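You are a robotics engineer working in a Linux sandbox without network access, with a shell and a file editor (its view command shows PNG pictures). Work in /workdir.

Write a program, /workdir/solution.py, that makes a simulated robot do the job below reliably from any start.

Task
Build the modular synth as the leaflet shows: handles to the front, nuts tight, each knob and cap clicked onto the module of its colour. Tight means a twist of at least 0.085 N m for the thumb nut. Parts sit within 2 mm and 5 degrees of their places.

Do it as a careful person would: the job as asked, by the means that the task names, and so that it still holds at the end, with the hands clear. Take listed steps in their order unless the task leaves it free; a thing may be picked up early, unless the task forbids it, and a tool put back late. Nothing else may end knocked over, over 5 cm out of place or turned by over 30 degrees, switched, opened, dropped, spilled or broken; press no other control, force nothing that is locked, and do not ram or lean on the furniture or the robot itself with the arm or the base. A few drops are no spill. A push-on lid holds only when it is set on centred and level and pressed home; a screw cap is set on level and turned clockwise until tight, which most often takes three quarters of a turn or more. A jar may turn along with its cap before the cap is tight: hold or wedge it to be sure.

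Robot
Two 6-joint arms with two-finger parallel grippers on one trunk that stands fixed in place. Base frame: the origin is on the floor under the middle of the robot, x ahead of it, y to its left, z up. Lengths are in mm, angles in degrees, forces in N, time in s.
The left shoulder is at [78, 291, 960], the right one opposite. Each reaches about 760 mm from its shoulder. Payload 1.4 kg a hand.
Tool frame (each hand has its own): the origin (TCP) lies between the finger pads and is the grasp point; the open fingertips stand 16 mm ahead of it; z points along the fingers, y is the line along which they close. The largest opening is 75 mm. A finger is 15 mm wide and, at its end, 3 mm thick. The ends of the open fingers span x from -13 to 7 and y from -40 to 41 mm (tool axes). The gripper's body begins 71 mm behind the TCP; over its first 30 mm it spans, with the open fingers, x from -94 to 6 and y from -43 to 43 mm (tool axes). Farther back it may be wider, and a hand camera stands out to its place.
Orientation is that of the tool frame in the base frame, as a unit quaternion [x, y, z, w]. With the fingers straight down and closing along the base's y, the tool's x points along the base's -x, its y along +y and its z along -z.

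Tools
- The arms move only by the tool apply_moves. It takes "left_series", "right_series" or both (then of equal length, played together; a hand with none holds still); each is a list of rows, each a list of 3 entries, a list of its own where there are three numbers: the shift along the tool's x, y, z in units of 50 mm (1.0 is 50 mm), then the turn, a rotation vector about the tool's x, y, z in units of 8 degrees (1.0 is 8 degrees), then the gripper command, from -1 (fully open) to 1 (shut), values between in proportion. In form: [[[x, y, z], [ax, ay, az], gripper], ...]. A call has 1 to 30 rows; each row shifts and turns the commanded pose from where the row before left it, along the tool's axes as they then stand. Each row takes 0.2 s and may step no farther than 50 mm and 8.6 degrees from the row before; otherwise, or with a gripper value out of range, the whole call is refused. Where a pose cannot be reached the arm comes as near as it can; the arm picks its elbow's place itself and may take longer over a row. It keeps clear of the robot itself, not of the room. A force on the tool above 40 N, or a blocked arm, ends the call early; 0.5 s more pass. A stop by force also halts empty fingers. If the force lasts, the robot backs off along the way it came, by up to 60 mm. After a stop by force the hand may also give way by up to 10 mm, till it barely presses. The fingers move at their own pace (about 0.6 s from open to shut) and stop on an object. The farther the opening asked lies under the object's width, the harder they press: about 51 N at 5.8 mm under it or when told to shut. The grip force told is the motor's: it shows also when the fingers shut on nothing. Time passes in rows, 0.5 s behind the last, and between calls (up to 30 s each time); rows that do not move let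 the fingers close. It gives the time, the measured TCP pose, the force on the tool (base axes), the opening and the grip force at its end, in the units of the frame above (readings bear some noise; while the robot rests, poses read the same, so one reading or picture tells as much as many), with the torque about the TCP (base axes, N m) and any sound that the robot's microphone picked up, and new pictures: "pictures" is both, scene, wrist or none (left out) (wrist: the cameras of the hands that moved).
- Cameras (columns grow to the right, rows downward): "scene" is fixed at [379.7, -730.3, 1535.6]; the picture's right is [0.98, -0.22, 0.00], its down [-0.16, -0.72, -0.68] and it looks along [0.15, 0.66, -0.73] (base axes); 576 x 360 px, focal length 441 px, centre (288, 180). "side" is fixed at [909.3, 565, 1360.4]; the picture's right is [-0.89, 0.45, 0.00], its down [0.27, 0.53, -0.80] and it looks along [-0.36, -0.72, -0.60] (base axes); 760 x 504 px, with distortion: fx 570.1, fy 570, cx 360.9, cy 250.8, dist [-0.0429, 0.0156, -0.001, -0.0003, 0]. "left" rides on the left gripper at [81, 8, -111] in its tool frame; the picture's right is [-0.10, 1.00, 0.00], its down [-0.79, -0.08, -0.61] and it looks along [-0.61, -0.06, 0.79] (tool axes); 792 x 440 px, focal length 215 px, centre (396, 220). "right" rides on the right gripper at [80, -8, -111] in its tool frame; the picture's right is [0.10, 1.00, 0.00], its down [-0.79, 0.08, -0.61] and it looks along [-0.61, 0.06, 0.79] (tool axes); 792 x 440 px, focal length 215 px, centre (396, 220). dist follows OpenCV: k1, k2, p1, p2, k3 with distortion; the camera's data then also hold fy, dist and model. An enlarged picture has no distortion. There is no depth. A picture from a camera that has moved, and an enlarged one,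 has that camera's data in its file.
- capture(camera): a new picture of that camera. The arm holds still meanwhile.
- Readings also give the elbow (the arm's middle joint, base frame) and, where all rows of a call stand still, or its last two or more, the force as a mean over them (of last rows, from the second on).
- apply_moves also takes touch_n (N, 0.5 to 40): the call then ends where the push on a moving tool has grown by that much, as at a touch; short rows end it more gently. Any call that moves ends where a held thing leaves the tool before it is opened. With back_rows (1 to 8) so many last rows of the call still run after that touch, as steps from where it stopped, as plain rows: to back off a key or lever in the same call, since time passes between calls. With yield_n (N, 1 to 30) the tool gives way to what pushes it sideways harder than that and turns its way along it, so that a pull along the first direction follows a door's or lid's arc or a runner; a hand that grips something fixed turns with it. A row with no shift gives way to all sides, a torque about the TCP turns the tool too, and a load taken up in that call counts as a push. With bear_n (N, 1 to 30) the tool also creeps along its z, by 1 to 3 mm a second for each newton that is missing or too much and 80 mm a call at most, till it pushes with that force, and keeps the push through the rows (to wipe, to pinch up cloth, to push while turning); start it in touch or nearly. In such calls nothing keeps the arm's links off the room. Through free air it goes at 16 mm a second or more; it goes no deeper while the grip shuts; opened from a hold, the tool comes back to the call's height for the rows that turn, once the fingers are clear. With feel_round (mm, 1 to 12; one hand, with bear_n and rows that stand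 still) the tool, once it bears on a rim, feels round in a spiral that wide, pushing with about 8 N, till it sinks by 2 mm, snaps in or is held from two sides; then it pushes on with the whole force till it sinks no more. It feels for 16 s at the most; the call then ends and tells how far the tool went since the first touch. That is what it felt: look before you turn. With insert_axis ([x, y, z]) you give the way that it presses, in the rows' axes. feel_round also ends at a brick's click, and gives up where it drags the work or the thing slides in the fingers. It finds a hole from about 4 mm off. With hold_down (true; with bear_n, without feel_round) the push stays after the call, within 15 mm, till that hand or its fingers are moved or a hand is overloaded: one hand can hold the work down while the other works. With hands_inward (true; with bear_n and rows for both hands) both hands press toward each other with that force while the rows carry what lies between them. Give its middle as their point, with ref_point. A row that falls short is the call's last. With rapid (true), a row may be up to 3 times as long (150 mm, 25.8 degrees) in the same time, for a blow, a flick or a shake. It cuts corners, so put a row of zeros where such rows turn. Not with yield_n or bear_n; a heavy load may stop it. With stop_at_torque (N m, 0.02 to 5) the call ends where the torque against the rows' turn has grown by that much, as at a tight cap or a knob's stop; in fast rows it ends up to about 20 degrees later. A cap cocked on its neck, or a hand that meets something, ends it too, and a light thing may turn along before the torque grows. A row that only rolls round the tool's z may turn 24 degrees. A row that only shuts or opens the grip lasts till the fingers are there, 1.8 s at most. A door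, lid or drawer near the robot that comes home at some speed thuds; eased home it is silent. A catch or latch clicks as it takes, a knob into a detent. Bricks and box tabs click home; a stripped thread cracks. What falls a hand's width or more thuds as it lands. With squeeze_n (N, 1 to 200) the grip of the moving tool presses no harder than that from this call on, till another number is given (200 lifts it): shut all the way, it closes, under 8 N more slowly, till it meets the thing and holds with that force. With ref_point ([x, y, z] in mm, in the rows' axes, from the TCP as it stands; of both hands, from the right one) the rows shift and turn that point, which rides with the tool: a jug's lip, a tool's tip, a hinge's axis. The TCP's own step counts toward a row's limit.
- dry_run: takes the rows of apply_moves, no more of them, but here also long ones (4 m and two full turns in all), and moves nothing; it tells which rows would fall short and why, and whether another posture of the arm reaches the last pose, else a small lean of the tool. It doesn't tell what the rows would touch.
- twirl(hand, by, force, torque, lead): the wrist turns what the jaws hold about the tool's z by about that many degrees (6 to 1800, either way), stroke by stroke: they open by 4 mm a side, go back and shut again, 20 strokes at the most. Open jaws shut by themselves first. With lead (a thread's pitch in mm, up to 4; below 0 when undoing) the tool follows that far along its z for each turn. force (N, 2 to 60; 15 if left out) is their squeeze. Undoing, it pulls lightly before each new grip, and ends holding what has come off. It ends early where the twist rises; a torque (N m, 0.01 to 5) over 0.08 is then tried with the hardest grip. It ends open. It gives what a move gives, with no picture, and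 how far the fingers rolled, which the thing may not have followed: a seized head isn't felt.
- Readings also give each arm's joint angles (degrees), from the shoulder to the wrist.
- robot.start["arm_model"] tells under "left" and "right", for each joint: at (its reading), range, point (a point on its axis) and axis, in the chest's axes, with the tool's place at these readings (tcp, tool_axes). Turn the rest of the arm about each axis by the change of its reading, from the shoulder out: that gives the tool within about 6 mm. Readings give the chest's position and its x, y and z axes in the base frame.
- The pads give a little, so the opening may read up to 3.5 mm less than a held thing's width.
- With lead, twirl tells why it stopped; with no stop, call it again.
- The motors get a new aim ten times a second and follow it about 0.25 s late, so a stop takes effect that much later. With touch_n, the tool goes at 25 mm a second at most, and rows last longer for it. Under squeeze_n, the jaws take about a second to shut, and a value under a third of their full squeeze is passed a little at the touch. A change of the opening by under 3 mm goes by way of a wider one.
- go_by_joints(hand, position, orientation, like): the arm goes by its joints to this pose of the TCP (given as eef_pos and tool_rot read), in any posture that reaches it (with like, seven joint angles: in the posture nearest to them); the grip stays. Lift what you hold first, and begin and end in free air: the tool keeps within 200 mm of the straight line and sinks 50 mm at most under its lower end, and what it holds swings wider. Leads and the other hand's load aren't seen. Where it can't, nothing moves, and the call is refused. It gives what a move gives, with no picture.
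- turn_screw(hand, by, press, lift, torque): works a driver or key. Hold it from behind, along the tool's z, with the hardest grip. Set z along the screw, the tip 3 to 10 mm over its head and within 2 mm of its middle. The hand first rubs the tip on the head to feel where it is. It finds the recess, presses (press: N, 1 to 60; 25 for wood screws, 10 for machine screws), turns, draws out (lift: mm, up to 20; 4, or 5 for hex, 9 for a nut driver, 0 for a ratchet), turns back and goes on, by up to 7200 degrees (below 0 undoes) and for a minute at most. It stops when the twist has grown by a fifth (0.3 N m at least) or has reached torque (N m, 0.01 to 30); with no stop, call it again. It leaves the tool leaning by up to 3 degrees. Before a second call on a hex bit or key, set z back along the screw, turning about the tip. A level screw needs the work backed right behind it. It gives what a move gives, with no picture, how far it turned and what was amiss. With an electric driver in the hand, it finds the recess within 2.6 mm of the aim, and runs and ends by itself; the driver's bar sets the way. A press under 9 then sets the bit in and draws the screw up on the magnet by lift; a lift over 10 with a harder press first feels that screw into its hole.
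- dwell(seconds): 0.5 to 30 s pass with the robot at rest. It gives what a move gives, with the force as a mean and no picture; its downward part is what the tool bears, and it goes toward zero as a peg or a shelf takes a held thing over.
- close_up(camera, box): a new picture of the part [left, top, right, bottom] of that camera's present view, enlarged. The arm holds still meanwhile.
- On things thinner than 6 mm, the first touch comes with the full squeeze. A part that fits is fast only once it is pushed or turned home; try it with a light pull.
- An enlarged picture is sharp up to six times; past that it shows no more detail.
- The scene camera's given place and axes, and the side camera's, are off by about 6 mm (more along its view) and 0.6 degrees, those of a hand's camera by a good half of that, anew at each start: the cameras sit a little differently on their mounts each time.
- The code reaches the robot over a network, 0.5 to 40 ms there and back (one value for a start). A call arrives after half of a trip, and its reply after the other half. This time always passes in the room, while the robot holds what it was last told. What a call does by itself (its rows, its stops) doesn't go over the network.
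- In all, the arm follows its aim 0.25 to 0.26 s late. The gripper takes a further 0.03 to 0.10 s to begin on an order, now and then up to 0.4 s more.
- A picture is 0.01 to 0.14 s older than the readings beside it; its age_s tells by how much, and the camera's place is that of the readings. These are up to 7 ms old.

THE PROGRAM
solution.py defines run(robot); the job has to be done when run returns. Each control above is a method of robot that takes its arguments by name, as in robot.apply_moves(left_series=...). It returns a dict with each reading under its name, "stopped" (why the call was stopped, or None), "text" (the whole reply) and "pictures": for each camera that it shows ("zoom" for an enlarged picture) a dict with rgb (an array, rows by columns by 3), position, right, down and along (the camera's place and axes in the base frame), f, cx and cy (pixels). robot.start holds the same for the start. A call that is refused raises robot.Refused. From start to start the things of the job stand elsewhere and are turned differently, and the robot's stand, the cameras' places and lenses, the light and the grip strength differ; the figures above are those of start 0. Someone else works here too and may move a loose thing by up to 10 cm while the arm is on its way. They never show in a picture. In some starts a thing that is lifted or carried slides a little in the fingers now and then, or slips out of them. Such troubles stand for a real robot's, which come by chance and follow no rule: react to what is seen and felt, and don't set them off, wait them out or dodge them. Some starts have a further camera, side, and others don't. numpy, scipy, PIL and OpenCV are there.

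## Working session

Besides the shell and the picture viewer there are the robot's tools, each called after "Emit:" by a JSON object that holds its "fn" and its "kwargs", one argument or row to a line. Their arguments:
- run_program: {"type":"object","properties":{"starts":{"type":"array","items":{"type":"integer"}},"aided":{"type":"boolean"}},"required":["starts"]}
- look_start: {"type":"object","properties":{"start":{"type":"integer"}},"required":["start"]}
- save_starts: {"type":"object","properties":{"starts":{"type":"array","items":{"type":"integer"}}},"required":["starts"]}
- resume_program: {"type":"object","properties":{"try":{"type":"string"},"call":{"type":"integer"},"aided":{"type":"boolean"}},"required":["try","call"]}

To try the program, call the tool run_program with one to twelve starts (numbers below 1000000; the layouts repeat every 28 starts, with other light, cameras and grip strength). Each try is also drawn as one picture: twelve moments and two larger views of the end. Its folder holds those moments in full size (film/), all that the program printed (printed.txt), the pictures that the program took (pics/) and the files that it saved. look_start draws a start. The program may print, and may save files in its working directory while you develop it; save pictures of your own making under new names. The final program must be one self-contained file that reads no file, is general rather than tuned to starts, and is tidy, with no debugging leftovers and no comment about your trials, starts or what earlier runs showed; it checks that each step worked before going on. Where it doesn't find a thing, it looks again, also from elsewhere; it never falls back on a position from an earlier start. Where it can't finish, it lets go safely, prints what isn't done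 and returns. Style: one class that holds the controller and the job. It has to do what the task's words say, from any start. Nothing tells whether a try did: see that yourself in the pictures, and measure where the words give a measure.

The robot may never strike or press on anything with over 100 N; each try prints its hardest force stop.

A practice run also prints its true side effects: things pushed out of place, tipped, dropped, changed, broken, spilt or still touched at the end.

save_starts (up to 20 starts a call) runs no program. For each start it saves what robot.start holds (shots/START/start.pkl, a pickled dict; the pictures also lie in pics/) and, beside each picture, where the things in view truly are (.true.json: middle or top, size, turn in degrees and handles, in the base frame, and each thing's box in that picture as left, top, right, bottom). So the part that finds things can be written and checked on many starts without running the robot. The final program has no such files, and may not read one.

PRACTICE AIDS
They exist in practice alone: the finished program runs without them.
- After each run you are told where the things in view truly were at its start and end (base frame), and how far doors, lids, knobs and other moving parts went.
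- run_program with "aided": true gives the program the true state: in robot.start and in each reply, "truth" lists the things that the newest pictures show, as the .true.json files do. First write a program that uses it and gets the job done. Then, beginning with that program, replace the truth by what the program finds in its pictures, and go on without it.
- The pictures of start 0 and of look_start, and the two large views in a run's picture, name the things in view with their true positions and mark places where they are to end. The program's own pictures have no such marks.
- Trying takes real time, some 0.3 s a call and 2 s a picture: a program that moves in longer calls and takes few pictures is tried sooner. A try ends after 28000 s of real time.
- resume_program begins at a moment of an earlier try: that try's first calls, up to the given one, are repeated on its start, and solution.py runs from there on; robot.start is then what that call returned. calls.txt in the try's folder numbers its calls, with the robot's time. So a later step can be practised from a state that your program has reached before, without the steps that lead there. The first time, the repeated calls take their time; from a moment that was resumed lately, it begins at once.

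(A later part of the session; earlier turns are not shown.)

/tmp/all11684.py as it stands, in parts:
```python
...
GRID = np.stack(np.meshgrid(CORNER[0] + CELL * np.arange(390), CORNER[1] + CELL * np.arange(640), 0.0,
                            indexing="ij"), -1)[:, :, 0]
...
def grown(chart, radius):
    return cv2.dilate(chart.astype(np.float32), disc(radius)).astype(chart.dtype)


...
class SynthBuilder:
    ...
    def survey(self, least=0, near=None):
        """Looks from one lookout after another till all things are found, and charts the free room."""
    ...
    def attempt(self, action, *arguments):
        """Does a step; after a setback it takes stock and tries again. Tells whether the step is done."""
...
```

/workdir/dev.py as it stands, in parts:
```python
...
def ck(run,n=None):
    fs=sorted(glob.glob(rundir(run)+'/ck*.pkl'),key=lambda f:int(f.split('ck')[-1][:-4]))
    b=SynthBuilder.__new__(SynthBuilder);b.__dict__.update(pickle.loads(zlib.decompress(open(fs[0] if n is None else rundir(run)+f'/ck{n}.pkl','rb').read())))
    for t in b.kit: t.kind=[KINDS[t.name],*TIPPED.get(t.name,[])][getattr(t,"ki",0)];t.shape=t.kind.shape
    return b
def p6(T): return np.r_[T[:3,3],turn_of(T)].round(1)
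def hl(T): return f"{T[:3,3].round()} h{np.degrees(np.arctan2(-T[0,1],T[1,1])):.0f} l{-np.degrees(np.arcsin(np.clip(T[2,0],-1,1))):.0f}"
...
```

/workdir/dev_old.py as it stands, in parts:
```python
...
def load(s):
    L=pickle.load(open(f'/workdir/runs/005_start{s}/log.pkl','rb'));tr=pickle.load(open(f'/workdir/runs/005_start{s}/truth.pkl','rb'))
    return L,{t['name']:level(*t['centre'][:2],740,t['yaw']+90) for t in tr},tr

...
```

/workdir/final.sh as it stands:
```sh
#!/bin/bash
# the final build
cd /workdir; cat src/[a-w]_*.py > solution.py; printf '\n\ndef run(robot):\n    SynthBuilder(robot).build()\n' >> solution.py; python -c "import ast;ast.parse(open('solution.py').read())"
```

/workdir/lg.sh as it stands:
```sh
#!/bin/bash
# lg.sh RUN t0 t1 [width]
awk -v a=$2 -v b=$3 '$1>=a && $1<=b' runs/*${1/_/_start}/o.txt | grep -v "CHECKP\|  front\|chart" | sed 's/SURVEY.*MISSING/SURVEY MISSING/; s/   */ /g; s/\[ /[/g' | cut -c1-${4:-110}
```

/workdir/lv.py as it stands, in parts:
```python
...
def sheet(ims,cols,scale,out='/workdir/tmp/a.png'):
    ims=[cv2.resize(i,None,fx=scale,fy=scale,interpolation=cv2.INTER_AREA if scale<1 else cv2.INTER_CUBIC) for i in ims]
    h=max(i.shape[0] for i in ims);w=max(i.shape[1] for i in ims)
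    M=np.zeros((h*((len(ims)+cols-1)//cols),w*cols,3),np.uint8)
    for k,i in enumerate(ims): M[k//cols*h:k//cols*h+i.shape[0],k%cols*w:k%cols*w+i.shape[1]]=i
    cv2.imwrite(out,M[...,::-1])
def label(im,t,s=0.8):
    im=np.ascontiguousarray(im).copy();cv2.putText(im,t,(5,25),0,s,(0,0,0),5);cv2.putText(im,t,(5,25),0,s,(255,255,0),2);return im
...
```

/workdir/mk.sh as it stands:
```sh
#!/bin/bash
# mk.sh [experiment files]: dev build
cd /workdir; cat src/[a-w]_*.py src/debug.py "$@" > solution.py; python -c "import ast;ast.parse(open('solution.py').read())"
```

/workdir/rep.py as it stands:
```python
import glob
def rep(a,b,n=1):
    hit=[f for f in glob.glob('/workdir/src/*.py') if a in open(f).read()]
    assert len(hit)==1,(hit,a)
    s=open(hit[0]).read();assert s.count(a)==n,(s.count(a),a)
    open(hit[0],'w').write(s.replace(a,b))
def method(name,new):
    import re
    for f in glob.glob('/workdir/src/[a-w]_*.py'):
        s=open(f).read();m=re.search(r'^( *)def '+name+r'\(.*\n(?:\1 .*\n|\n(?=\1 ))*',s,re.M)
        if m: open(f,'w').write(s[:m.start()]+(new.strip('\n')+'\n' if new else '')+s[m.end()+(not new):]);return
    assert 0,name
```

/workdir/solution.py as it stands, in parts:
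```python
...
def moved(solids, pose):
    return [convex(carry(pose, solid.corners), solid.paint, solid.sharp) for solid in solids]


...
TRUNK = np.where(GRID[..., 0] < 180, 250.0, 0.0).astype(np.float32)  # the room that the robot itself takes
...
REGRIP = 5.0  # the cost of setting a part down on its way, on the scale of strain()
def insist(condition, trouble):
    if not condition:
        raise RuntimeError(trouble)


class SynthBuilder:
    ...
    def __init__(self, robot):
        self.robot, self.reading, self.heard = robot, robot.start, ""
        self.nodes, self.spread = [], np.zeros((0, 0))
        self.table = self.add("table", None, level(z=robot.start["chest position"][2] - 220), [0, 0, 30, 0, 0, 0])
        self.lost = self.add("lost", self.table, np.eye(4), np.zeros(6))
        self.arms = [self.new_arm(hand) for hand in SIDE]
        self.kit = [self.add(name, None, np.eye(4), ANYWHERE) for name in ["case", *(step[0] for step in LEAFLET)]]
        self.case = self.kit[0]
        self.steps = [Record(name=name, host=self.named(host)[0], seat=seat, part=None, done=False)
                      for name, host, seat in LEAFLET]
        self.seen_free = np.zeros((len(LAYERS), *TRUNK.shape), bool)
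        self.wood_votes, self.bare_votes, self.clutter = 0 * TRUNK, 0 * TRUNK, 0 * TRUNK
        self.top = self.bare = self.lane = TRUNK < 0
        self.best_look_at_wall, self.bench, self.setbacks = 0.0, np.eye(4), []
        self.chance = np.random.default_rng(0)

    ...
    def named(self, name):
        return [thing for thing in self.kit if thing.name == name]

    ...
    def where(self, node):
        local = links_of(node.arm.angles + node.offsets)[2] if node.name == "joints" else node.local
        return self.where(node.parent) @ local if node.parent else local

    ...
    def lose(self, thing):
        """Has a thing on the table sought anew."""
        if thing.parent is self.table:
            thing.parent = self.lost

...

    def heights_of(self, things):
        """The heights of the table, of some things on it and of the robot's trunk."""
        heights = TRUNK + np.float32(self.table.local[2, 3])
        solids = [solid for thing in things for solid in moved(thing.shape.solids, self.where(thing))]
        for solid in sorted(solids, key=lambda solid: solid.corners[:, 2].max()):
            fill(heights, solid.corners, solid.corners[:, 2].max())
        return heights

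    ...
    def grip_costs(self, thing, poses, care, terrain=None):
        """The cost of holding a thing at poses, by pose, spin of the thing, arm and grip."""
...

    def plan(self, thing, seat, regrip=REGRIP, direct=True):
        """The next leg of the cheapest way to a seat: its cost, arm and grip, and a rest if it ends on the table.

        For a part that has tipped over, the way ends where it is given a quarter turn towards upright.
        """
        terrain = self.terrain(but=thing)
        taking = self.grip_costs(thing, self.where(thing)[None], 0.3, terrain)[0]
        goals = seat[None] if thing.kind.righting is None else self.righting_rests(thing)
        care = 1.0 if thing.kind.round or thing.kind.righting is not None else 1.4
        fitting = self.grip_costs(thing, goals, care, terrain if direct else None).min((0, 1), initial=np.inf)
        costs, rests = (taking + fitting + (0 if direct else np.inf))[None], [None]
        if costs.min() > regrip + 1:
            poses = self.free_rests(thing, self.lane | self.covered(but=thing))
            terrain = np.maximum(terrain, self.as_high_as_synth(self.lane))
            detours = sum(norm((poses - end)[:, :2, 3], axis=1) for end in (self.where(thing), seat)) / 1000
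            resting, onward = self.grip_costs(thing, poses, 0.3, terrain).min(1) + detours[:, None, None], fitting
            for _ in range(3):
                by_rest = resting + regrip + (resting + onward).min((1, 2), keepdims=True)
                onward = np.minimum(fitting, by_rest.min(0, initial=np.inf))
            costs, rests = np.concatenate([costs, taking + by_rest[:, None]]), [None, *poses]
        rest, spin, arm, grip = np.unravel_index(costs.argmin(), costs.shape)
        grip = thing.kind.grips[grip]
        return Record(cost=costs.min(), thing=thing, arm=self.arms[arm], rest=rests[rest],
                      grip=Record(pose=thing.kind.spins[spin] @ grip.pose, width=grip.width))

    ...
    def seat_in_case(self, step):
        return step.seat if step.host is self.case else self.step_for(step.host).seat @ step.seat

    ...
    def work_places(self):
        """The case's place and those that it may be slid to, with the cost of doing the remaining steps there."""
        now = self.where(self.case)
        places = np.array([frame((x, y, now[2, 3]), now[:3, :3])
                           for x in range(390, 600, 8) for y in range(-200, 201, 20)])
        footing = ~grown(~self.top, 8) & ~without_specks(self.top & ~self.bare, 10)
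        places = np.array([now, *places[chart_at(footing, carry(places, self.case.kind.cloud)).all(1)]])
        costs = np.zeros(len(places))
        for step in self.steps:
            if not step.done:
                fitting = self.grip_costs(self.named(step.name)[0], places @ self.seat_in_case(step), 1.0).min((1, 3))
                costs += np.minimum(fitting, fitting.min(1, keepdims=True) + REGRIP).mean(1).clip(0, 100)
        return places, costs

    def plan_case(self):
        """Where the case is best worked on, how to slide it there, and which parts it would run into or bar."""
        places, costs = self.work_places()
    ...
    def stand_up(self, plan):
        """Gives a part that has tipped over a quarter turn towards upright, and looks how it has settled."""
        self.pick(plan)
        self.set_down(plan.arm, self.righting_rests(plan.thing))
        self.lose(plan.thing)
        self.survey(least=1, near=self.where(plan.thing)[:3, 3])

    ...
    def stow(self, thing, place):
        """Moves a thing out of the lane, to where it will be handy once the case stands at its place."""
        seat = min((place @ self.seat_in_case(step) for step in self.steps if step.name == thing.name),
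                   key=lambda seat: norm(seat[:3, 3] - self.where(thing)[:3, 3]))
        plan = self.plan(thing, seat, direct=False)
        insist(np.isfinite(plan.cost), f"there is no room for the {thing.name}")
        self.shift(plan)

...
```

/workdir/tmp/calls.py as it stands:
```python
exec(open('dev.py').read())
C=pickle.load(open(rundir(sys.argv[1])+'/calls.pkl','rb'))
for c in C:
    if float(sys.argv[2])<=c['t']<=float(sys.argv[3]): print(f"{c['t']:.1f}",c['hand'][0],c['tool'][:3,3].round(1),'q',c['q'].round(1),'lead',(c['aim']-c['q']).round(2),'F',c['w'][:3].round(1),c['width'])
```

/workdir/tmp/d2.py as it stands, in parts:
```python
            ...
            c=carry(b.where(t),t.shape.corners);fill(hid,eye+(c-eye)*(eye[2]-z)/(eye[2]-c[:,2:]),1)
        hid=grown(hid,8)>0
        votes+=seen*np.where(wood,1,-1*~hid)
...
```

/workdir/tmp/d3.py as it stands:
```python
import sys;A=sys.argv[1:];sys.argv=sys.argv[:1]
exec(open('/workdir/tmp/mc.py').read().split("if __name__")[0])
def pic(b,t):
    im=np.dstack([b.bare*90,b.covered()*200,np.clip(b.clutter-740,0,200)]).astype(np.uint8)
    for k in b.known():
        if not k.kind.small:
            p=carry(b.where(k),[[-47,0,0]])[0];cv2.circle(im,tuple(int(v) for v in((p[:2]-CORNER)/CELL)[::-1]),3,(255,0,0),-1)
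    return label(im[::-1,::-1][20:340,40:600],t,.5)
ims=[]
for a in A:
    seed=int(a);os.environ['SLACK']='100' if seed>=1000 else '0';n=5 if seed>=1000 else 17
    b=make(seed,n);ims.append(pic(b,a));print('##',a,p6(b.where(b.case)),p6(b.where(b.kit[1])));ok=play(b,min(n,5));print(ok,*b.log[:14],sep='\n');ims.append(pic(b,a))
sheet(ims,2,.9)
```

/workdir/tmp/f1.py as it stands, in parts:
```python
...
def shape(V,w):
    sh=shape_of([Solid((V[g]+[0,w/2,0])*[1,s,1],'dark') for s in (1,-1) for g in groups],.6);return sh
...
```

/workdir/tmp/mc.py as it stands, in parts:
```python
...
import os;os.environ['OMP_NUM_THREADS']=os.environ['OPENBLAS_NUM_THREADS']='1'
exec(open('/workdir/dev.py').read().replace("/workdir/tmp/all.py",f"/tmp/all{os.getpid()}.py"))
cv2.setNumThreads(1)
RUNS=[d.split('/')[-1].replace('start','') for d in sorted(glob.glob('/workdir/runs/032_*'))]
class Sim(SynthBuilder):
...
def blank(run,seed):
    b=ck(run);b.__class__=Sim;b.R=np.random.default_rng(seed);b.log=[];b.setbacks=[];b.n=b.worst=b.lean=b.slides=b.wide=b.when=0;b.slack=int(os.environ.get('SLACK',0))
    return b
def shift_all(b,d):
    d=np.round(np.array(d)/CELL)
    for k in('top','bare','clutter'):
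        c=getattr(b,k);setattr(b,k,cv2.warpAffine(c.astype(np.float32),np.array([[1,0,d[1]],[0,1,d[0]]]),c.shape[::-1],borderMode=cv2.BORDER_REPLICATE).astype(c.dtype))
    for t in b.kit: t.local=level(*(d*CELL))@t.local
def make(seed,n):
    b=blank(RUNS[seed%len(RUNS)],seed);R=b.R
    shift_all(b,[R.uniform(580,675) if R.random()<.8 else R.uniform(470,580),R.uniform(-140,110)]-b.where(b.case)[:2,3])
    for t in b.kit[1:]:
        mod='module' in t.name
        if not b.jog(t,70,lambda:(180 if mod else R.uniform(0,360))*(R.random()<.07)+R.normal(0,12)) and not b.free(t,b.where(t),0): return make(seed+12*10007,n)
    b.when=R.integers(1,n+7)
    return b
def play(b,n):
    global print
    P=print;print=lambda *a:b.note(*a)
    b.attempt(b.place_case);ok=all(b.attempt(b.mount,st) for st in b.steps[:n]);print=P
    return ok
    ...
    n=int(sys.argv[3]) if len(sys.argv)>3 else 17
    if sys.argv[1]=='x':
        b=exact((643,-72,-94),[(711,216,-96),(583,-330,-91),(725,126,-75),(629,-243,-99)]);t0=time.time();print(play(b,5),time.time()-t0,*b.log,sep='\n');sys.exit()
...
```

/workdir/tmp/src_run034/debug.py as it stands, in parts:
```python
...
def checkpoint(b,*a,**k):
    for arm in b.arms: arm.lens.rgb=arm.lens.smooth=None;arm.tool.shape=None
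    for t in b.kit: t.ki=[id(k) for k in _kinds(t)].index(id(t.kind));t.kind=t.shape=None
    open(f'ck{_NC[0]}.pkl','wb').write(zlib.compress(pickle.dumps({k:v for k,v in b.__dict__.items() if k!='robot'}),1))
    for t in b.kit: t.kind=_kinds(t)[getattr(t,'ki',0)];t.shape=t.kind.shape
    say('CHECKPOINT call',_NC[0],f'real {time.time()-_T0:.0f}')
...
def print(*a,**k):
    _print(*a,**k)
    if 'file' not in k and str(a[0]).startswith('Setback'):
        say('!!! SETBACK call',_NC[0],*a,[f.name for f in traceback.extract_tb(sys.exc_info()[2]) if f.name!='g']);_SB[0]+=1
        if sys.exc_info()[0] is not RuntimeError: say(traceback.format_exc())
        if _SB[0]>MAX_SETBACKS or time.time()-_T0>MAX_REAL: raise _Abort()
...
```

View /workdir/tmp/a.png

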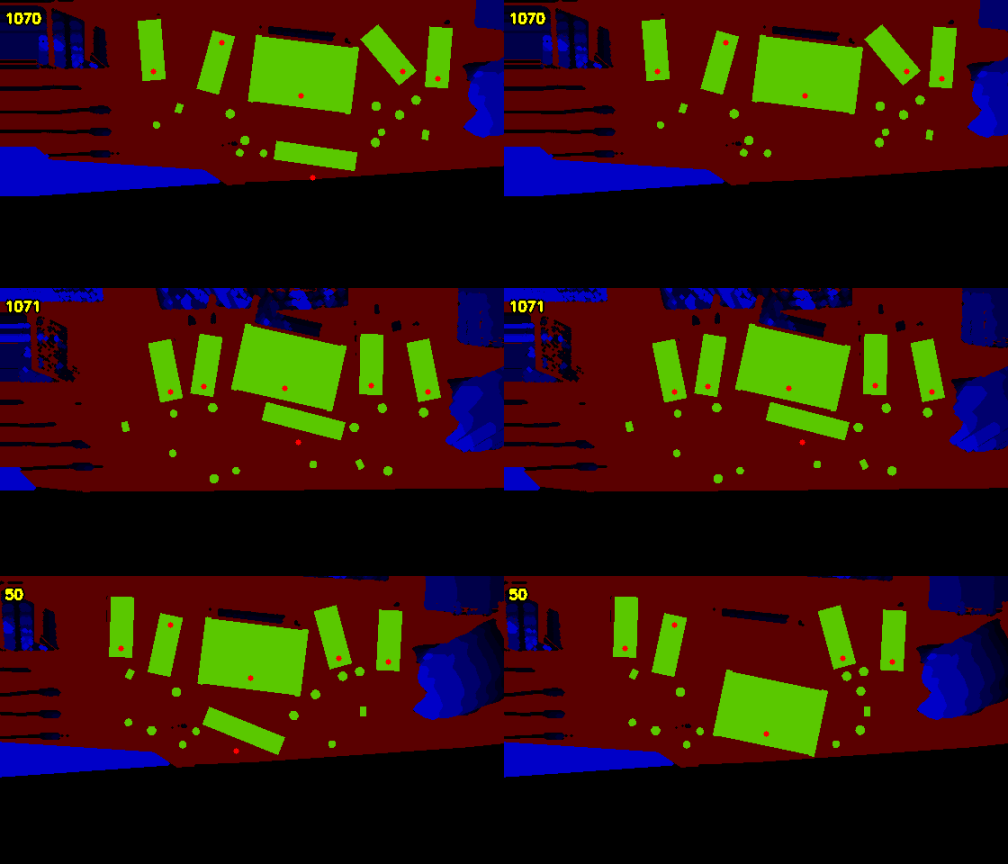

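```bash
cd /workdir && cat > tmp/e69.py <<'E'
from rep import *
rep('''    def heights_of(self, things):''','''    def heights_of(self, things, shift=np.eye(4)):''')
rep('''moved(thing.shape.solids, self.where(thing))]''','''moved(thing.shape.solids, shift @ self.where(thing))]''')
rep('''    def plan(self, thing, seat, regrip=REGRIP, direct=True):''','''    def plan(self, thing, seat, regrip=REGRIP, slide=None):''')
rep('''        For a part that has tipped over, the way ends where it is given a quarter turn towards upright.
''','''        For a part that has tipped over, the way ends where it is given a quarter turn towards upright.
        If the case has yet to make a slide, the part must rest till then.
''')
rep('''        fitting = self.grip_costs(thing, goals, care, terrain if direct else None).min((0, 1), initial=np.inf)
        costs, rests = (taking + fitting + (0 if direct else np.inf))[None], [None]
''','''        round_seat = terrain if slide is None else self.heights_of([self.case], slide)
        fitting = self.grip_costs(thing, goals, care, round_seat).min((0, 1), initial=np.inf)
        costs, rests = (taking + fitting + (0 if slide is None else np.inf))[None], [None]
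''')
rep('''        costs = np.zeros(len(places))
        for step in self.steps:
            if not step.done:
                fitting = self.grip_costs(self.named(step.name)[0], places @ self.seat_in_case(step), 1.0).min((1, 3))
                costs += np.minimum(fitting, fitting.min(1, keepdims=True) + REGRIP).mean(1).clip(0, 100)
''','''        costs = np.zeros(len(places))
        for place in self.cramped:
            costs += 100 * (norm((places - place)[:, :2, 3], axis=1) < 50)
        for step in self.steps:
            if not step.done:
                fitting = self.grip_costs(self.named(step.name)[0], places @ self.seat_in_case(step), 1.0).min((1, 3))
                by_other_hand = fitting.min(1, keepdims=True) + step.weight * REGRIP
                costs += step.weight * np.minimum(fitting, by_other_hand).mean(1).clip(0, 100)
''')
rep('''                self.lose(plan.thing)
                raise RuntimeError(f"no hand can bring''','''                step.weight, self.bench = min(3 * step.weight, 30), np.eye(4)  # the case may have to come to the part
                self.lose(plan.thing)
                raise RuntimeError(f"no hand can bring''')
rep('''        plan = self.plan(thing, seat, direct=False)
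        insist(np.isfinite(plan.cost), f"there is no room for the {thing.name}")
''','''        plan = self.plan(thing, seat, slide=place @ inv(self.where(self.case)))
        if np.isinf(plan.cost):
            self.cramped.append(place)
            raise RuntimeError(f"there is no room for the {thing.name}")
''')
rep('''seat=seat, part=None, done=False)''','''seat=seat, part=None, done=False, weight=1)''')
rep('''self.best_look_at_wall, self.bench, self.setbacks = 0.0, np.eye(4), []''','''self.best_look_at_wall, self.bench, self.cramped, self.setbacks = 0.0, np.eye(4), [], []''')
E
PYTHONPATH=. python tmp/e69.py && ./final.sh && awk 'length>120' solution.py; python - <<'E'
s=open('/workdir/dev.py').read()
s=s.replace("    return b\ndef p6","    b.__dict__.setdefault('cramped',[]);b.__dict__.setdefault('bare_votes',0*TRUNK)\n    for st in b.steps: st.__dict__.setdefault('weight',1)\n    return b\ndef p6")
open('/workdir/dev.py','w').write(s)
E
sed -i 's/b.log\[:14\]/b.log[:30]/' tmp/d3.py; time python tmp/d3.py 1070 50
```

```text
## 1070 [ 673.4 -115.3  738.3   -0.     0.1   -7.1] [ 492.5 -142.3  738.4    0.     0.    -8.2]
False
Setback: there is no room for the board.
Setback: there is no room for the board.
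Setback: there is no room for the board.
Setback: there is no room for the board.
Setback: there is no room for the board.
Setback: there is no room for the board.
Setback: there is no room for the board.
Setback: no hand can bring the board from where it was seen to its seat.
Setback: there is no room for the board.
Setback: no hand can bring the board from where it was seen to its seat.
Setback: there is no room for the board.
Setback: no hand can bring the board from where it was seen to its seat.
Setback: there is no room for the board.
Setback: no hand can bring the board from where it was seen to its seat.
## 50 [659.4  -3.3 738.3  -0.    0.1  -7.1] [494.7  17.5 738.4   0.    0.  -22.1]
True
Setback: there is no room for the board.
pick board l [495.  19. 758.] h68 l-8 w 28 cost 11
  to [556. 284.  15.]
pick blue knob l [526. -92. 757.] h-39 l36 w 19 cost 11
  to [604. 332.   0.]
pick yellow knob l [579. 166. 758.] h11 l20 w 19 cost 10
  to [568. 404.   0.]
pick nut l [493. 123. 758.] h31 l12 w 15 cost 9
  to [520. 392.   0.]
pick nut l [466. 154. 758.] h20 l-8 w 15 cost 9
  to [580. 368.   0.]
SLIDE [659.4  -3.3  -7.1] [527.8  33.8 -13.3] mounted 0 right [ -34. -109.   52.] h-0 l32
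pick board l [555. 284. 758.] h105 l-8 w 28 cost 11
pick red module l [675. 290. 785.] h-2 l36 w 14 cost 9
  to [556. 284. -75.]
pick red module l [544. 332. 786.] h-75 l12 w 14 cost 0
pick blue module r [ 645. -304.  785.] h-3 l36 w 14 cost 10
pick yellow module l [726. 183. 784.] h-12 l52 w 14 cost 16
  to [580. 236. 105.]
pick yellow module l [586. 190. 786.] h15 l20 w 12 cost 2
pick white module r [ 654. -194.  785.] h15 l32 w 14 cost 6
real	0m37.101s
user	0m34.733s
sys	0m2.336s
```

```bash
cd /workdir && cat > tmp/d4.py <<'E'
exec(open('dev.py').read())
ims=[]
for run in sys.argv[1:]:
    b=ck(run)
    im=np.dstack([np.clip(128+b.wood_votes*40,0,255)]*3).astype(np.uint8)
    im[b.top&grown(~b.top,2)]=(255,0,0)
    ims.append(label(im[::-1,::-1][170:390],run,.7))
sheet(ims,3,.75)
E
python tmp/d4.py $(ls runs | grep "^03[25]" | sed 's/start//')
```

```text
(no output)
```

View /workdir/tmp/a.png

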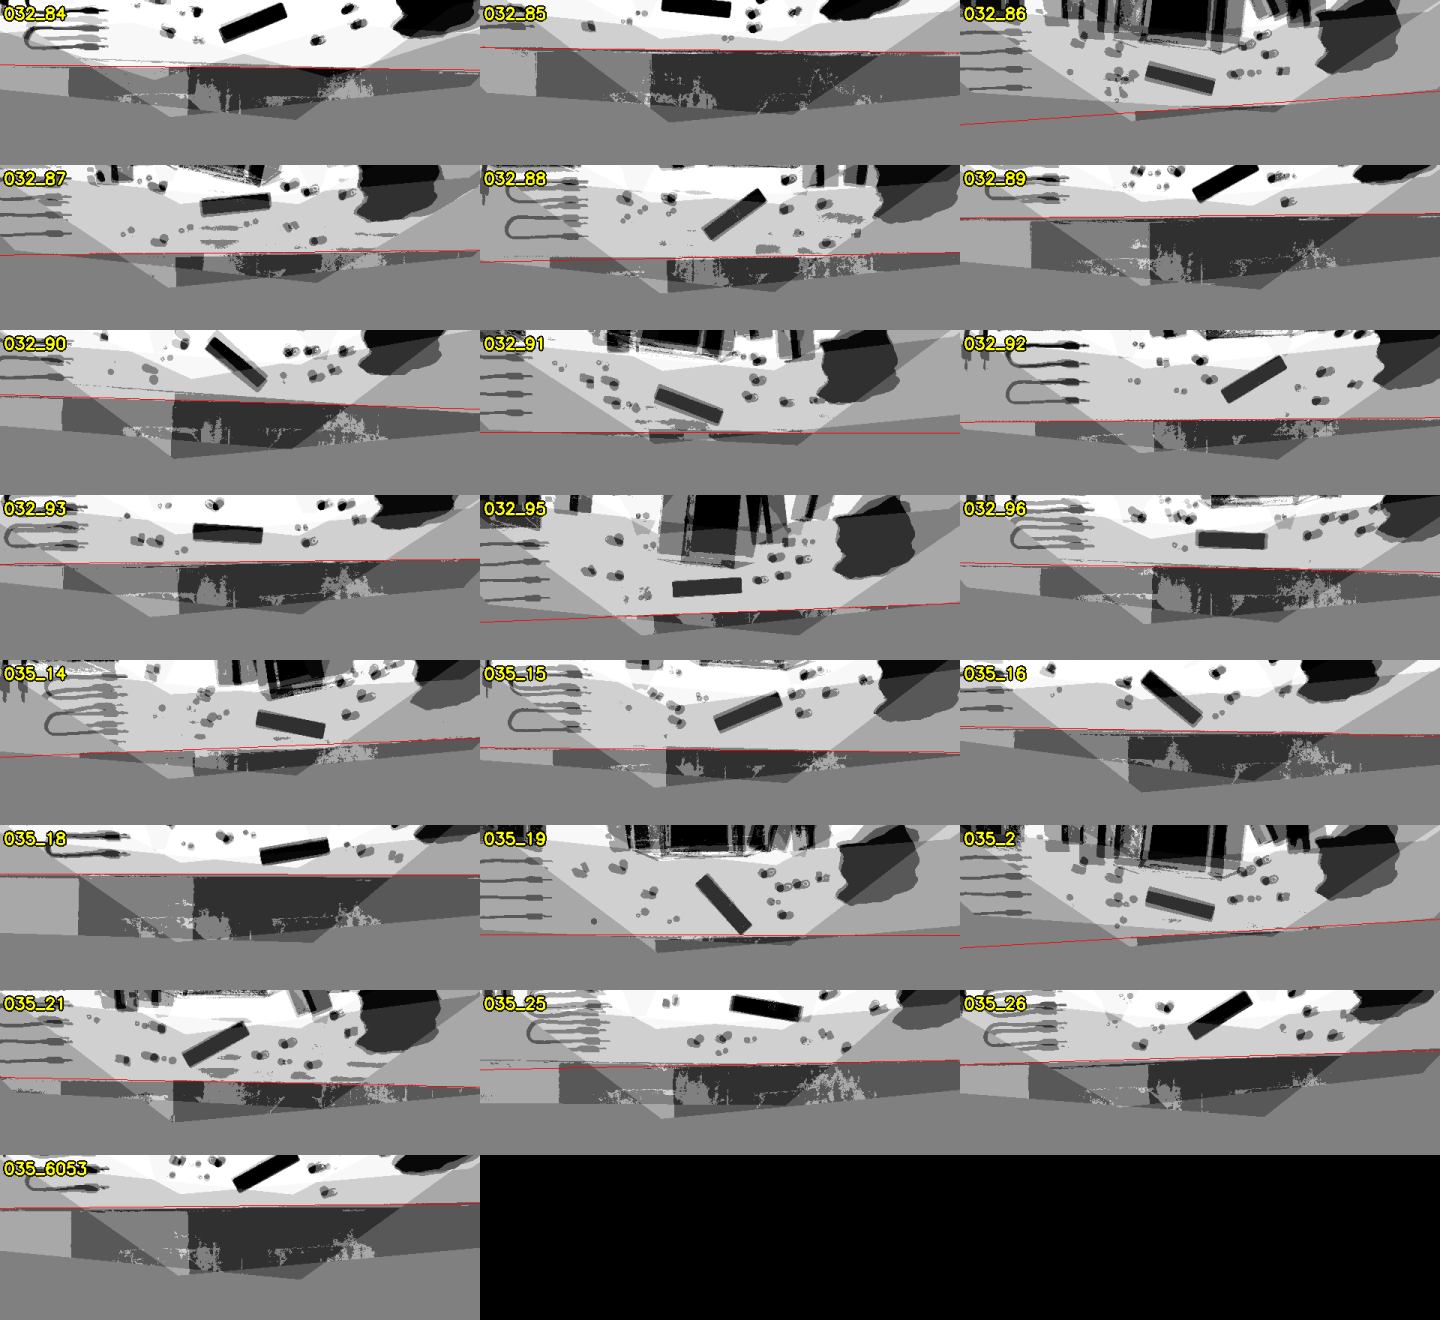

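```bash
cd /workdir && cat > tmp/y10.py <<'E'

def experiment(b):
    b.attempt(b.get_ready)
    b.attempt(b.place_case)
    _print('mounted',all(b.attempt(b.mount,s) for s in b.steps[:2]))
    b.survey(least=4);checkpoint(b)
E
grep -n "def checkpoint\|def _ck\|CHECKP\|def run" src/debug.py | cut -c1-200
```

```text
57:def checkpoint(b,*a,**k):
62:    say('CHECKPOINT call',_NC[0],f'real {time.time()-_T0:.0f}')
95:def run(robot):
```

```bash
cd /workdir && ./mk.sh tmp/y10.py
```

```text
(no output)
```

Emit:
{"fn": "run_program", "kwargs": {
  "starts": [18,11,0],
  "aided": true
}}

```text
start 18: the program ran to its end; ended at 562 s after 686 calls; force stops 0; side effects: none; picture: runs/036_start18/film.png
truly, at the start (base frame, mm): synth case middle [656.0, -98.0, 770.0], turned -96.0 degrees; power board middle [463.0, -143.0, 747.0], turned 100.0 degrees; oscillator module middle [683.0, 163.0, 763.0], turned -67.0 degrees; filter module middle [654.0, -382.0, 763.0], turned -90.0 degrees; envelope module middle [670.0, 65.0, 763.0], turned -90.0 degrees; mixer module middle [651.0, -292.0, 763.0], turned -84.0 degrees; thumb nut middle [471.0, -280.0, 747.0], turned 91.0 degrees; thumb nut middle [473.0, 137.0, 747.0], turned 41.0 degrees; thumb nut middle [577.0, 154.0, 747.0], turned 96.0 degrees; thumb nut middle [502.0, -22.0, 747.0], turned 110.0 degrees; knob middle [553.0, -314.0, 748.0], turned -96.0 degrees; knob middle [533.0, -408.0, 748.0], turned -101.0 degrees; knob middle [459.0, -317.0, 748.0], turned -124.0 degrees; knob middle [493.0, 40.0, 748.0], turned -70.0 degrees; knob middle [549.0, 83.0, 748.0], turned -160.0 degrees; knob middle [548.0, -259.0, 748.0], turned -82.0 degrees
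truly, at the end (base frame, mm): synth case middle [548.0, -126.0, 770.0], turned -99.0 degrees; power board middle [549.0, -126.0, 758.0], turned 81.0 degrees; oscillator module middle [561.0, -52.0, 790.0], turned -99.0 degrees; filter module middle [654.0, -382.0, 763.0], turned -90.0 degrees; envelope module middle [670.0, 65.0, 763.0], turned -90.0 degrees; mixer module middle [651.0, -292.0, 763.0], turned -84.0 degrees; thumb nut middle [471.0, -280.0, 747.0], turned 91.0 degrees; thumb nut middle [473.0, 137.0, 747.0], turned 41.0 degrees; thumb nut middle [577.0, 154.0, 747.0], turned 96.0 degrees; thumb nut middle [497.0, 83.0, 747.0], turned 109.0 degrees; knob middle [553.0, -314.0, 748.0], turned -96.0 degrees; knob middle [533.0, -408.0, 748.0], turned -101.0 degrees; knob middle [459.0, -317.0, 748.0], turned -124.0 degrees; knob middle [493.0, 40.0, 748.0], turned -70.0 degrees; knob middle [549.0, 83.0, 748.0], turned -160.0 degrees; knob middle [523.0, -313.0, 748.0], turned -82.0 degrees
Setback: there is no room for the board.
Setback: there is no room for the yellow module.
Setback: there is no room for the white module.
Setback: there is no room for the white module.
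Setback: there is no room for the red module.
Setback: there is no room for the yellow module.
Setback: there is no room for the board.
Setback: no hand can bring the board from where it was seen to its seat.
Setback: the hand doesn't get to the board.
Setback: the red module is not seen where it was expected.
mounted True

start 11: the program ran to its end; ended at 164 s after 286 calls; force stops 0; side effects: none; picture: runs/036_start11/film.png
truly, at the start (base frame, mm): synth case middle [486.0, 12.0, 770.0], turned 173.0 degrees; power board middle [318.0, 28.0, 747.0], turned -88.0 degrees; oscillator module middle [576.0, 341.0, 763.0], turned -97.0 degrees; filter module middle [541.0, -243.0, 763.0], turned -104.0 degrees; envelope module middle [622.0, 228.0, 763.0], turned -72.0 degrees; mixer module middle [484.0, -126.0, 763.0], turned -85.0 degrees; thumb nut middle [425.0, -235.0, 747.0], turned 170.0 degrees; thumb nut middle [428.0, 171.0, 747.0], turned 148.0 degrees; thumb nut middle [298.0, 188.0, 747.0], turned 73.0 degrees; thumb nut middle [505.0, 187.0, 747.0], turned 122.0 degrees; knob middle [332.0, -108.0, 748.0], turned -43.0 degrees; knob middle [381.0, -219.0, 748.0], turned -95.0 degrees; knob middle [341.0, -166.0, 748.0], turned -60.0 degrees; knob middle [355.0, 260.0, 748.0], turned -69.0 degrees; knob middle [447.0, 258.0, 748.0], turned -91.0 degrees; knob middle [388.0, -149.0, 748.0], turned -71.0 degrees
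truly, at the end (base frame, mm): synth case middle [486.0, 12.0, 770.0], turned 173.0 degrees; power board middle [486.0, 12.0, 758.0], turned -7.0 degrees; oscillator module middle [562.0, 2.0, 790.0], turned 173.0 degrees; filter module middle [541.0, -243.0, 763.0], turned -104.0 degrees; envelope module middle [622.0, 228.0, 763.0], turned -72.0 degrees; mixer module middle [484.0, -126.0, 763.0], turned -85.0 degrees; thumb nut middle [425.0, -235.0, 747.0], turned 170.0 degrees; thumb nut middle [428.0, 171.0, 747.0], turned 148.0 degrees; thumb nut middle [298.0, 188.0, 747.0], turned 73.0 degrees; thumb nut middle [505.0, 187.0, 747.0], turned 122.0 degrees; knob middle [332.0, -108.0, 748.0], turned -43.0 degrees; knob middle [381.0, -219.0, 748.0], turned -95.0 degrees; knob middle [341.0, -166.0, 748.0], turned -60.0 degrees; knob middle [355.0, 260.0, 748.0], turned -69.0 degrees; knob middle [447.0, 258.0, 748.0], turned -91.0 degrees; knob middle [388.0, -149.0, 748.0], turned -71.0 degrees
mounted True

start 0: the program ran to its end; ended at 298 s after 357 calls; force stops 0; side effects: none; picture: runs/036_start0/film.png
truly, at the start (base frame, mm): synth case middle [627.0, -70.0, 770.0], turned -96.0 degrees; power board middle [467.0, -39.0, 747.0], turned 113.0 degrees; oscillator module middle [572.0, 205.0, 763.0], turned -90.0 degrees; filter module middle [642.0, -333.0, 763.0], turned -86.0 degrees; envelope module middle [633.0, 130.0, 763.0], turned -85.0 degrees; mixer module middle [653.0, -254.0, 763.0], turned -94.0 degrees; thumb nut middle [535.0, -284.0, 747.0], turned -139.0 degrees; thumb nut middle [505.0, 266.0, 747.0], turned -160.0 degrees; thumb nut middle [414.0, 101.0, 747.0], turned -101.0 degrees;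 thumb nut middle [485.0, 151.0, 747.0], turned 93.0 degrees; knob middle [417.0, -201.0, 748.0], turned -65.0 degrees; knob middle [608.0, -402.0, 748.0], turned -103.0 degrees; knob middle [460.0, -306.0, 748.0], turned -117.0 degrees; knob middle [434.0, 179.0, 748.0], turned -80.0 degrees; knob middle [491.0, 110.0, 748.0], turned -62.0 degrees; knob middle [499.0, -284.0, 748.0], turned -94.0 degrees
truly, at the end (base frame, mm): synth case middle [452.0, -53.0, 770.0], turned -101.0 degrees; power board middle [452.0, -53.0, 758.0], turned 79.0 degrees; oscillator module middle [467.0, 21.0, 790.0], turned -101.0 degrees; filter module middle [642.0, -333.0, 763.0], turned -86.0 degrees; envelope module middle [633.0, 130.0, 763.0], turned -85.0 degrees; mixer module middle [653.0, -254.0, 763.0], turned -94.0 degrees; thumb nut middle [535.0, -284.0, 747.0], turned -139.0 degrees; thumb nut middle [505.0, 266.0, 747.0], turned -160.0 degrees; thumb nut middle [418.0, 148.0, 747.0], turned -101.0 degrees; thumb nut middle [485.0, 151.0, 747.0], turned 93.0 degrees; knob middle [417.0, -201.0, 748.0], turned -65.0 degrees; knob middle [608.0, -402.0, 748.0], turned -103.0 degrees; knob middle [460.0, -306.0, 748.0], turned -117.0 degrees; knob middle [434.0, 179.0, 748.0], turned -80.0 degrees; knob middle [491.0, 110.0, 748.0], turned -62.0 degrees; knob middle [499.0, -284.0, 748.0], turned -94.0 degrees
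mounted True
```

```bash
cd /workdir && ./final.sh; python ov.py 036_18 | grep -v "survey\|!!!.*no room" | cut -c1-220; python - <<'E'
s=open('/workdir/tmp/d2.py').read()
s=s.replace("grown(hid,8)","grown(hid,18)").replace("ims=[]","ims=[];B={}").replace("    im=np.dstack","    B[run]=n2\n    im=np.dstack")+"pickle.dump(B,open('/workdir/tmp/bare.pkl','wb'))\n"
open('/workdir/tmp/d2b.py','w').write(s)
s=open('/workdir/tmp/mc.py').read()
s=s.replace("RUNS=[d.split('/')[-1].replace('start','') for d in sorted(glob.glob('/workdir/runs/032_*'))]","BARE=pickle.load(open('/workdir/tmp/bare.pkl','rb'));RUNS=[r for r in BARE if r not in('035_2','035_6053','035_18')]")
s=s.replace("b=ck(run);b.__class__=Sim;","b=ck(run);b.bare=BARE[run].copy();b.__class__=Sim;near=GRID[...,0]<330;b.clutter[near]=b.table.local[2,3];")
s=s.replace("    shift_all(b,[R.uniform(580,675) if R.random()<.8 else R.uniform(470,580),R.uniform(-140,110)]-b.where(b.case)[:2,3])",
"    d=[R.uniform(580,675) if R.random()<.8 else R.uniform(470,580),R.uniform(-140,110)]-b.where(b.case)[:2,3];d[0]=min(d[0],405-GRID[b.top[:,320].argmax(),0,0]);shift_all(b,d)")
s=s.replace("make(seed+12*10007,n)","make(seed+len(RUNS)*10007,n)")
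s=s.replace("    if sys.argv[1]=='x':","""    if sys.argv[1]=='r':
        for run in (RUNS if sys.argv[2]=='all' else [sys.argv[2]]):
            t0=time.time();b=blank(run,0);ok=play(b,n);print(run,ok,f'picks {b.n} slides {b.slides} worst {b.worst:.0f} lean {b.lean:.0f} t {time.time()-t0:.0f}',[l[9:40] for l in b.log if l.startswith('Setback')],flush=True)
            if len(sys.argv)>4: print(*b.log,sep='\\n')
        sys.exit()
    if sys.argv[1]=='x':""")
open('/workdir/tmp/mc.py','w').write(s)
E
python tmp/d2b.py $(ls runs | grep "^03[25]" | sed 's/start//') 036_18; nproc; ./lg.sh 036_18 0 600 170 | grep -B12 "get to the board" | cut -c1-100
```

```text
##### 036_18x79
61 CASE: 59.9 [657.4 -101.6 -6 ] -> [502 -100 -6 ] ('right', '[-34 -109 53] h-0
75 CASE: 69.4 [657.3 -102.1 -6 ] -> [502 -20 -6 ] ('right', '[-34 -109 53] h-0  <board l h-80 l36 e55> v-2.0e114
123 CASE: 71.1 [654.6 -102.2 -6 ] -> [502 -160 -6 ] ('right', '[-34 -109 53] h-0
135 CASE: 83.6 [654.6 -102.1 -6 ] -> [534 -200 -6 ] ('right', '[-34 -109 53] h-0
148 CASE: 85.8 [654.6 -102.1 -5.9] -> [502 40 -5.9] ('right', '[-34 -109 53] h-0
162 CASE: 82.4 [654.7 -102.1 -5.9] -> [534 -60 -5.9] ('right', '[-34 -109 53] h-
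176 CASE: 101.1 [654.7 -102.1 -5.9] -> [502 100 -5.9] ('right', '[-34 -109 53] h
176 board:
  !!! 176 c269 no hand can bring the board from where it was seen to its seat [ mount fetch]
189 board:
189 CASE: 98.4 [654.8 -102 -5.9] -> [550 -120 -5.9] ('right', '[-34 -109 53] h-0 <yellow r h0 l12 e61> v-0.8e75 <nut l h-30 l20 e57> v-0.7e85
  !!! 379 c469 the hand doesnt get to the board [ mount fetch pick grasp straddle hover]
397 board: <board r h90 l16 e57> v-1.0e44[0.6 -0.1]
444 red:xxx
  !!! 465 c576 the red module is not seen where it was expected [ mount fetch pick grasp straddle track]x
489 red: <red l h21 l28 e68>xx v-1.6e52[0.9 3 ][0.5 1 ]
561 END calls 686 real 663
2
364 #258 r board sh 0.89 n 1698 sur 2.3 d [1.4 0.9 2. 0.8 -0. -0.1]
366 #259 r board sh 0.91 n 1731 sur 0.8 d [-0.3 0.4 0.1 0.1 0.1 0.1]
367 #260 r board sh 0.93 n 1775 sur 1.0 d [0.4 -0.1 -0.1 0.2 0.1 -0.1]
369 #261 r board sh 0.92 n 1740 sur 1.2 d [0.7 -0. -0. 0.1 -0. -0.1]
370 #262 r board sh 0.93 n 1729 sur 0.6 d [0.3 -0.1 0.2 0. -0.1 -0. ]
371 #263 r board sh 0.92 n 1718 sur 0.4 d [0.1 -0.1 -0. 0.1 -0.1 0. ]
373 #264 r board sh 0.92 n 1719 sur 0.6 d [0.2 -0.1 -0.2 0.1 -0.1 0. ]
374 #265 r board sh 0.91 n 1691 sur 0.6 d [0.3 0.3 0. 0. -0. 0. ]
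375 #266 r board sh 0.91 n 1691 sur 0.9 d [0.3 0.1 0.3 0.1 -0.1 -0.1]
377 #267 r board sh 0.92 n 1708 sur 0.9 d [0.3 -0.3 0.4 0.1 -0.3 -0. ]
378 #268 r board sh 0.92 n 1705 sur 0.5 d [0.2 -0.1 -0. -0. -0.2 0. ]
379 #269 r board sh 0.92 n 1706 sur 0.5 d [0.2 0. 0.1 -0. -0.2 0.1]
379 !!! SETBACK call 469 Setback: the hand doesn't get to the board. ['attempt', 'mount', 'fetch', '
```

```bash
cd /workdir && ./lg.sh 036_18 330 365 170 | grep PLAN; python tmp/calls.py 036_18 363 380 | cut -c1-150; cat src/e_arm.py
```

```text
350 PLAN board [451. 19.] 4.6 right [451. 17. 759.] h90 l20 rest None
363.7 r [450.   17.8 799.2] q [36.8 57.6 59.6 52.8 16.9 51.7] lead [ 0.08  0.25 -0.03 -0.47  0.34  0.46] F [-4.8 -2.9  0.8] 45.7
365.7 r [451.7  15.5 775.9] q [36.4 59.3 61.5 49.  17.3 51.7] lead [-0.14  0.33  0.2  -0.88  0.54  0.14] F [-1.6  0.4  2.1] 45.7
367.4 r [449.7  14.6 760.3] q [36.4 60.4 63.1 46.6 17.6 51.7] lead [ 0.19  0.72 -0.38 -0.92  0.32 -0.13] F [-0.5  0.1  3.9] 45.3
368.7 r [449.8  14.9 759.6] q [36.4 60.5 62.9 46.6 17.6 51.5] lead [ 0.24  0.61 -0.85 -0.86 -0.17 -0.14] F [-8.3 -5.5  3.5] 45.2
370.0 r [449.7  15.  760. ] q [36.4 60.7 62.6 46.9 17.5 51.4] lead [ 0.18  0.6  -0.75 -1.05 -0.44  0.08] F [-3.4 -1.5  4. ] 45.2
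371.3 r [449.7  15.1 759.6] q [36.4 60.7 62.5 46.8 17.5 51.3] lead [ 0.14  0.58 -0.79 -0.98 -0.61  0.49] F [-8.8 -5.7  4.3] 45.4
372.6 r [449.7  15.  759.6] q [36.4 61.1 61.8 47.6 17.5 51.3] lead [ 0.07  0.17  0.04 -1.75 -0.63  0.81] F [-10.8  -6.4   5.1] 45.4
374.0 r [449.6  15.  759.6] q [36.4 61.2 61.7 47.6 17.5 51.4] lead [-0.05 -0.17  0.55 -1.82 -0.65  0.89] F [0.2 3.1 6.8] 45.4
375.3 r [449.6  15.  759.7] q [36.4 61.  61.9 47.4 17.5 51.3] lead [-0.11 -0.13  0.19 -1.47 -0.69  0.93] F [0.9 3.3 3.8] 45.4
376.6 r [449.7  15.1 759.5] q [36.4 61.  62.1 47.2 17.5 51.3] lead [-0.17  0.1  -0.3  -1.3  -0.7   0.87] F [-2.9  0.6  1.9] 45.4
378.0 r [449.8  15.2 759.2] q [36.4 61.1 61.7 47.5 17.5 51.3] lead [-0.24  0.04 -0.13 -1.58 -0.71  0.91] F [-8.3 -2.   2.5] 45.4
379.4 r [449.8  15.3 759.3] q [36.4 61.3 61.4 47.8 17.5 51.4] lead [-0.25 -0.29  0.44 -1.85 -0.76  0.86] F [-5.6 -0.2  4.7] 45.4
# ---------------------------------------------------------------- the arm and the hand

SIDE = dict(left=1, right=-1)
ARM_FOOT = np.array([60.0, 300.0, 0.0])
SHOULDER, UPPER_ARM, FOREARM, FOREARM_KINK, WRIST_LINK = 20.0, 264.0, 252.24, 13.76, 74.0
WRIST = np.array([-44.0, 0.0, -166.3])
FINGERS_DOWN = rot((0, 180, 0))
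LOWEST_JOINTS = np.array([-140, -80, 24, -80, -75, -112])
HIGHEST_JOINTS = np.array([140, 112, 165, 83, 75, 112])
STIFFNESS = np.array([7.9, 8.4, 7.0, 0.26, 0.26, 0.17])  # N m for each degree that a joint trails its aim
PLAY = np.array([0.12, 0, 0, 0, 0.05, 0.03])  # between a motor and its link
DEAD_BAND = np.array([0.07, 0.3, 0.27, 0.7, 0.5, 0.6]) + PLAY  # by which friction keeps a link behind its aim
WOBBLE = np.array([0.9, 0.9, 0.9, 0.22, 0.22, 0.22])  # the tool's error that no joint offset explains
TOUCH = 4.5  # the least upward force that friction doesn't explain

FINGER = np.array([[6.9, 0, 13.7], [7.2, 2.75, 14.3], [-1, 1.8, 16], [-3.3, 0, 13.7],
                   [9.3, 0.25, -6.7], [7.5, 7.65, -13.7], [-14.6, 3.1, -8.2], [-11.9, 0, 5.1],
                   [5.5, 1.3, -45.1], [7.5, 20.65, -44.8], [-40, 6, -45], [-43.6, 0, -41.8],
                   [6, 2, -72], [6, 30, -72], [-80, 30, -72], [-80, 2, -72]])
FINGERS = {side: shape_of([convex(FINGER[k:k + 8] * [1, side, 1], "dark" if k < 8 else None) for k in (0, 4, 8)])
           for side in (1, -1)}
PALM = shape_of([box(-94, 7, -45, 45, -105, -70), box(-82, -6, -38, 38, -270, -105)])
CAMERA_HOUSING = box(66, 98, -26, 26, -135, -100)
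SPARE = 18  # by how much the fingers open wider than what they are to take


def finger_solids(opening):
    return [solid for side, finger in FINGERS.items() for solid in moved(finger.solids, level(y=side * opening / 2))]


@cache
def hand_cloud(opening):
    """Points spread through the hand, and along its camera's sight of what lies between the fingers."""
    sight = np.linspace([[1, -6, 6], [1, 6, 6]], [[81, -8, -111], [81, 8, -111]], 20).reshape(-1, 3)
    return np.vstack([cloud_of(finger_solids(opening), 5), cloud_of([*PALM.solids, CAMERA_HOUSING], 16), sight])


def joints_of(poses, straightest=FOREARM_KINK):
    """Swing, shoulder, elbow, pitch, yaw and roll for tool poses; at the straightest elbow the tool falls short."""
    wrist = poses[..., :3, 3] + poses[..., :3, :3] @ WRIST
    swing = np.arctan2(wrist[..., 1], wrist[..., 0])
    rest = Rotation.from_rotvec(-swing[..., None] * UP).as_matrix() @ poses[..., :3, :3] @ FINGERS_DOWN
    pitch = np.arctan2(rest[..., 0, 2], rest[..., 2, 2])
    yaw = -np.arcsin(np.clip(rest[..., 1, 2], -1, 1))
    roll = np.arctan2(rest[..., 1, 0], rest[..., 1, 1])
    out = np.hypot(wrist[..., 0], wrist[..., 1]) - SHOULDER + WRIST_LINK * np.sin(pitch)
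    high = wrist[..., 2] + WRIST_LINK * np.cos(pitch)
    bend = np.arccos(np.clip((out ** 2 + high ** 2 - UPPER_ARM ** 2 - FOREARM ** 2) / (2 * UPPER_ARM * FOREARM), -1, 1))
    bend = np.maximum(bend, np.radians(straightest - FOREARM_KINK))
    shoulder = np.arctan2(out, high) - np.arctan2(FOREARM * np.sin(bend), UPPER_ARM + FOREARM * np.cos(bend))
    elbow = bend + np.radians(FOREARM_KINK)
    return np.degrees(np.stack([swing, shoulder, elbow, np.pi + pitch - shoulder - elbow, yaw, roll], -1))


def links_of(joints):
    """A point and the axis of each joint, and the tool's pose."""
    steps = (((0, 0, 0), 2), ((SHOULDER, 0, 0), 1), ((0, 0, UPPER_ARM), 1), ((0, 0, FOREARM), 1),
             ((0, 0, -WRIST_LINK), 0), ((0, 0, 0), 2))
    pose, points, axes = np.eye(4), [], []
    for (offset, axis), angle in zip(steps, joints + np.array([0, 0, -FOREARM_KINK, FOREARM_KINK - 180, 0, 0])):
        pose = pose @ frame(offset, rot(angle * np.eye(3)[axis]))
        points.append(pose[:3, 3])
        axes.append(pose[:3, axis])
    return np.array(points), np.array(axes), pose @ frame(axes=FINGERS_DOWN) @ frame(-WRIST)


def rows_for(start, end, rapid):
    """In how many rows the joints may go from start to end; a nearly straight arm sags if it's bent fast."""
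    step = gap(links_of(end)[2], links_of(start)[2])
    stretch = np.ptp(1 / np.sin(np.radians(np.maximum([start[2], end[2]], 20) - FOREARM_KINK) / 2))
    return int(max(norm(step[:3]) / 45, norm(step[3:]) / (20 if rapid else 8.2), stretch / 0.25)) + 1


def lead_to_press(joints):
    """How far the motors' aims must lead the joints for each newton that the tool is to press down with."""
    points, axes, tool = links_of(joints)
    return np.cross(axes, tool[:3, 3] - points) @ -UP / 1000 / STIFFNESS
```

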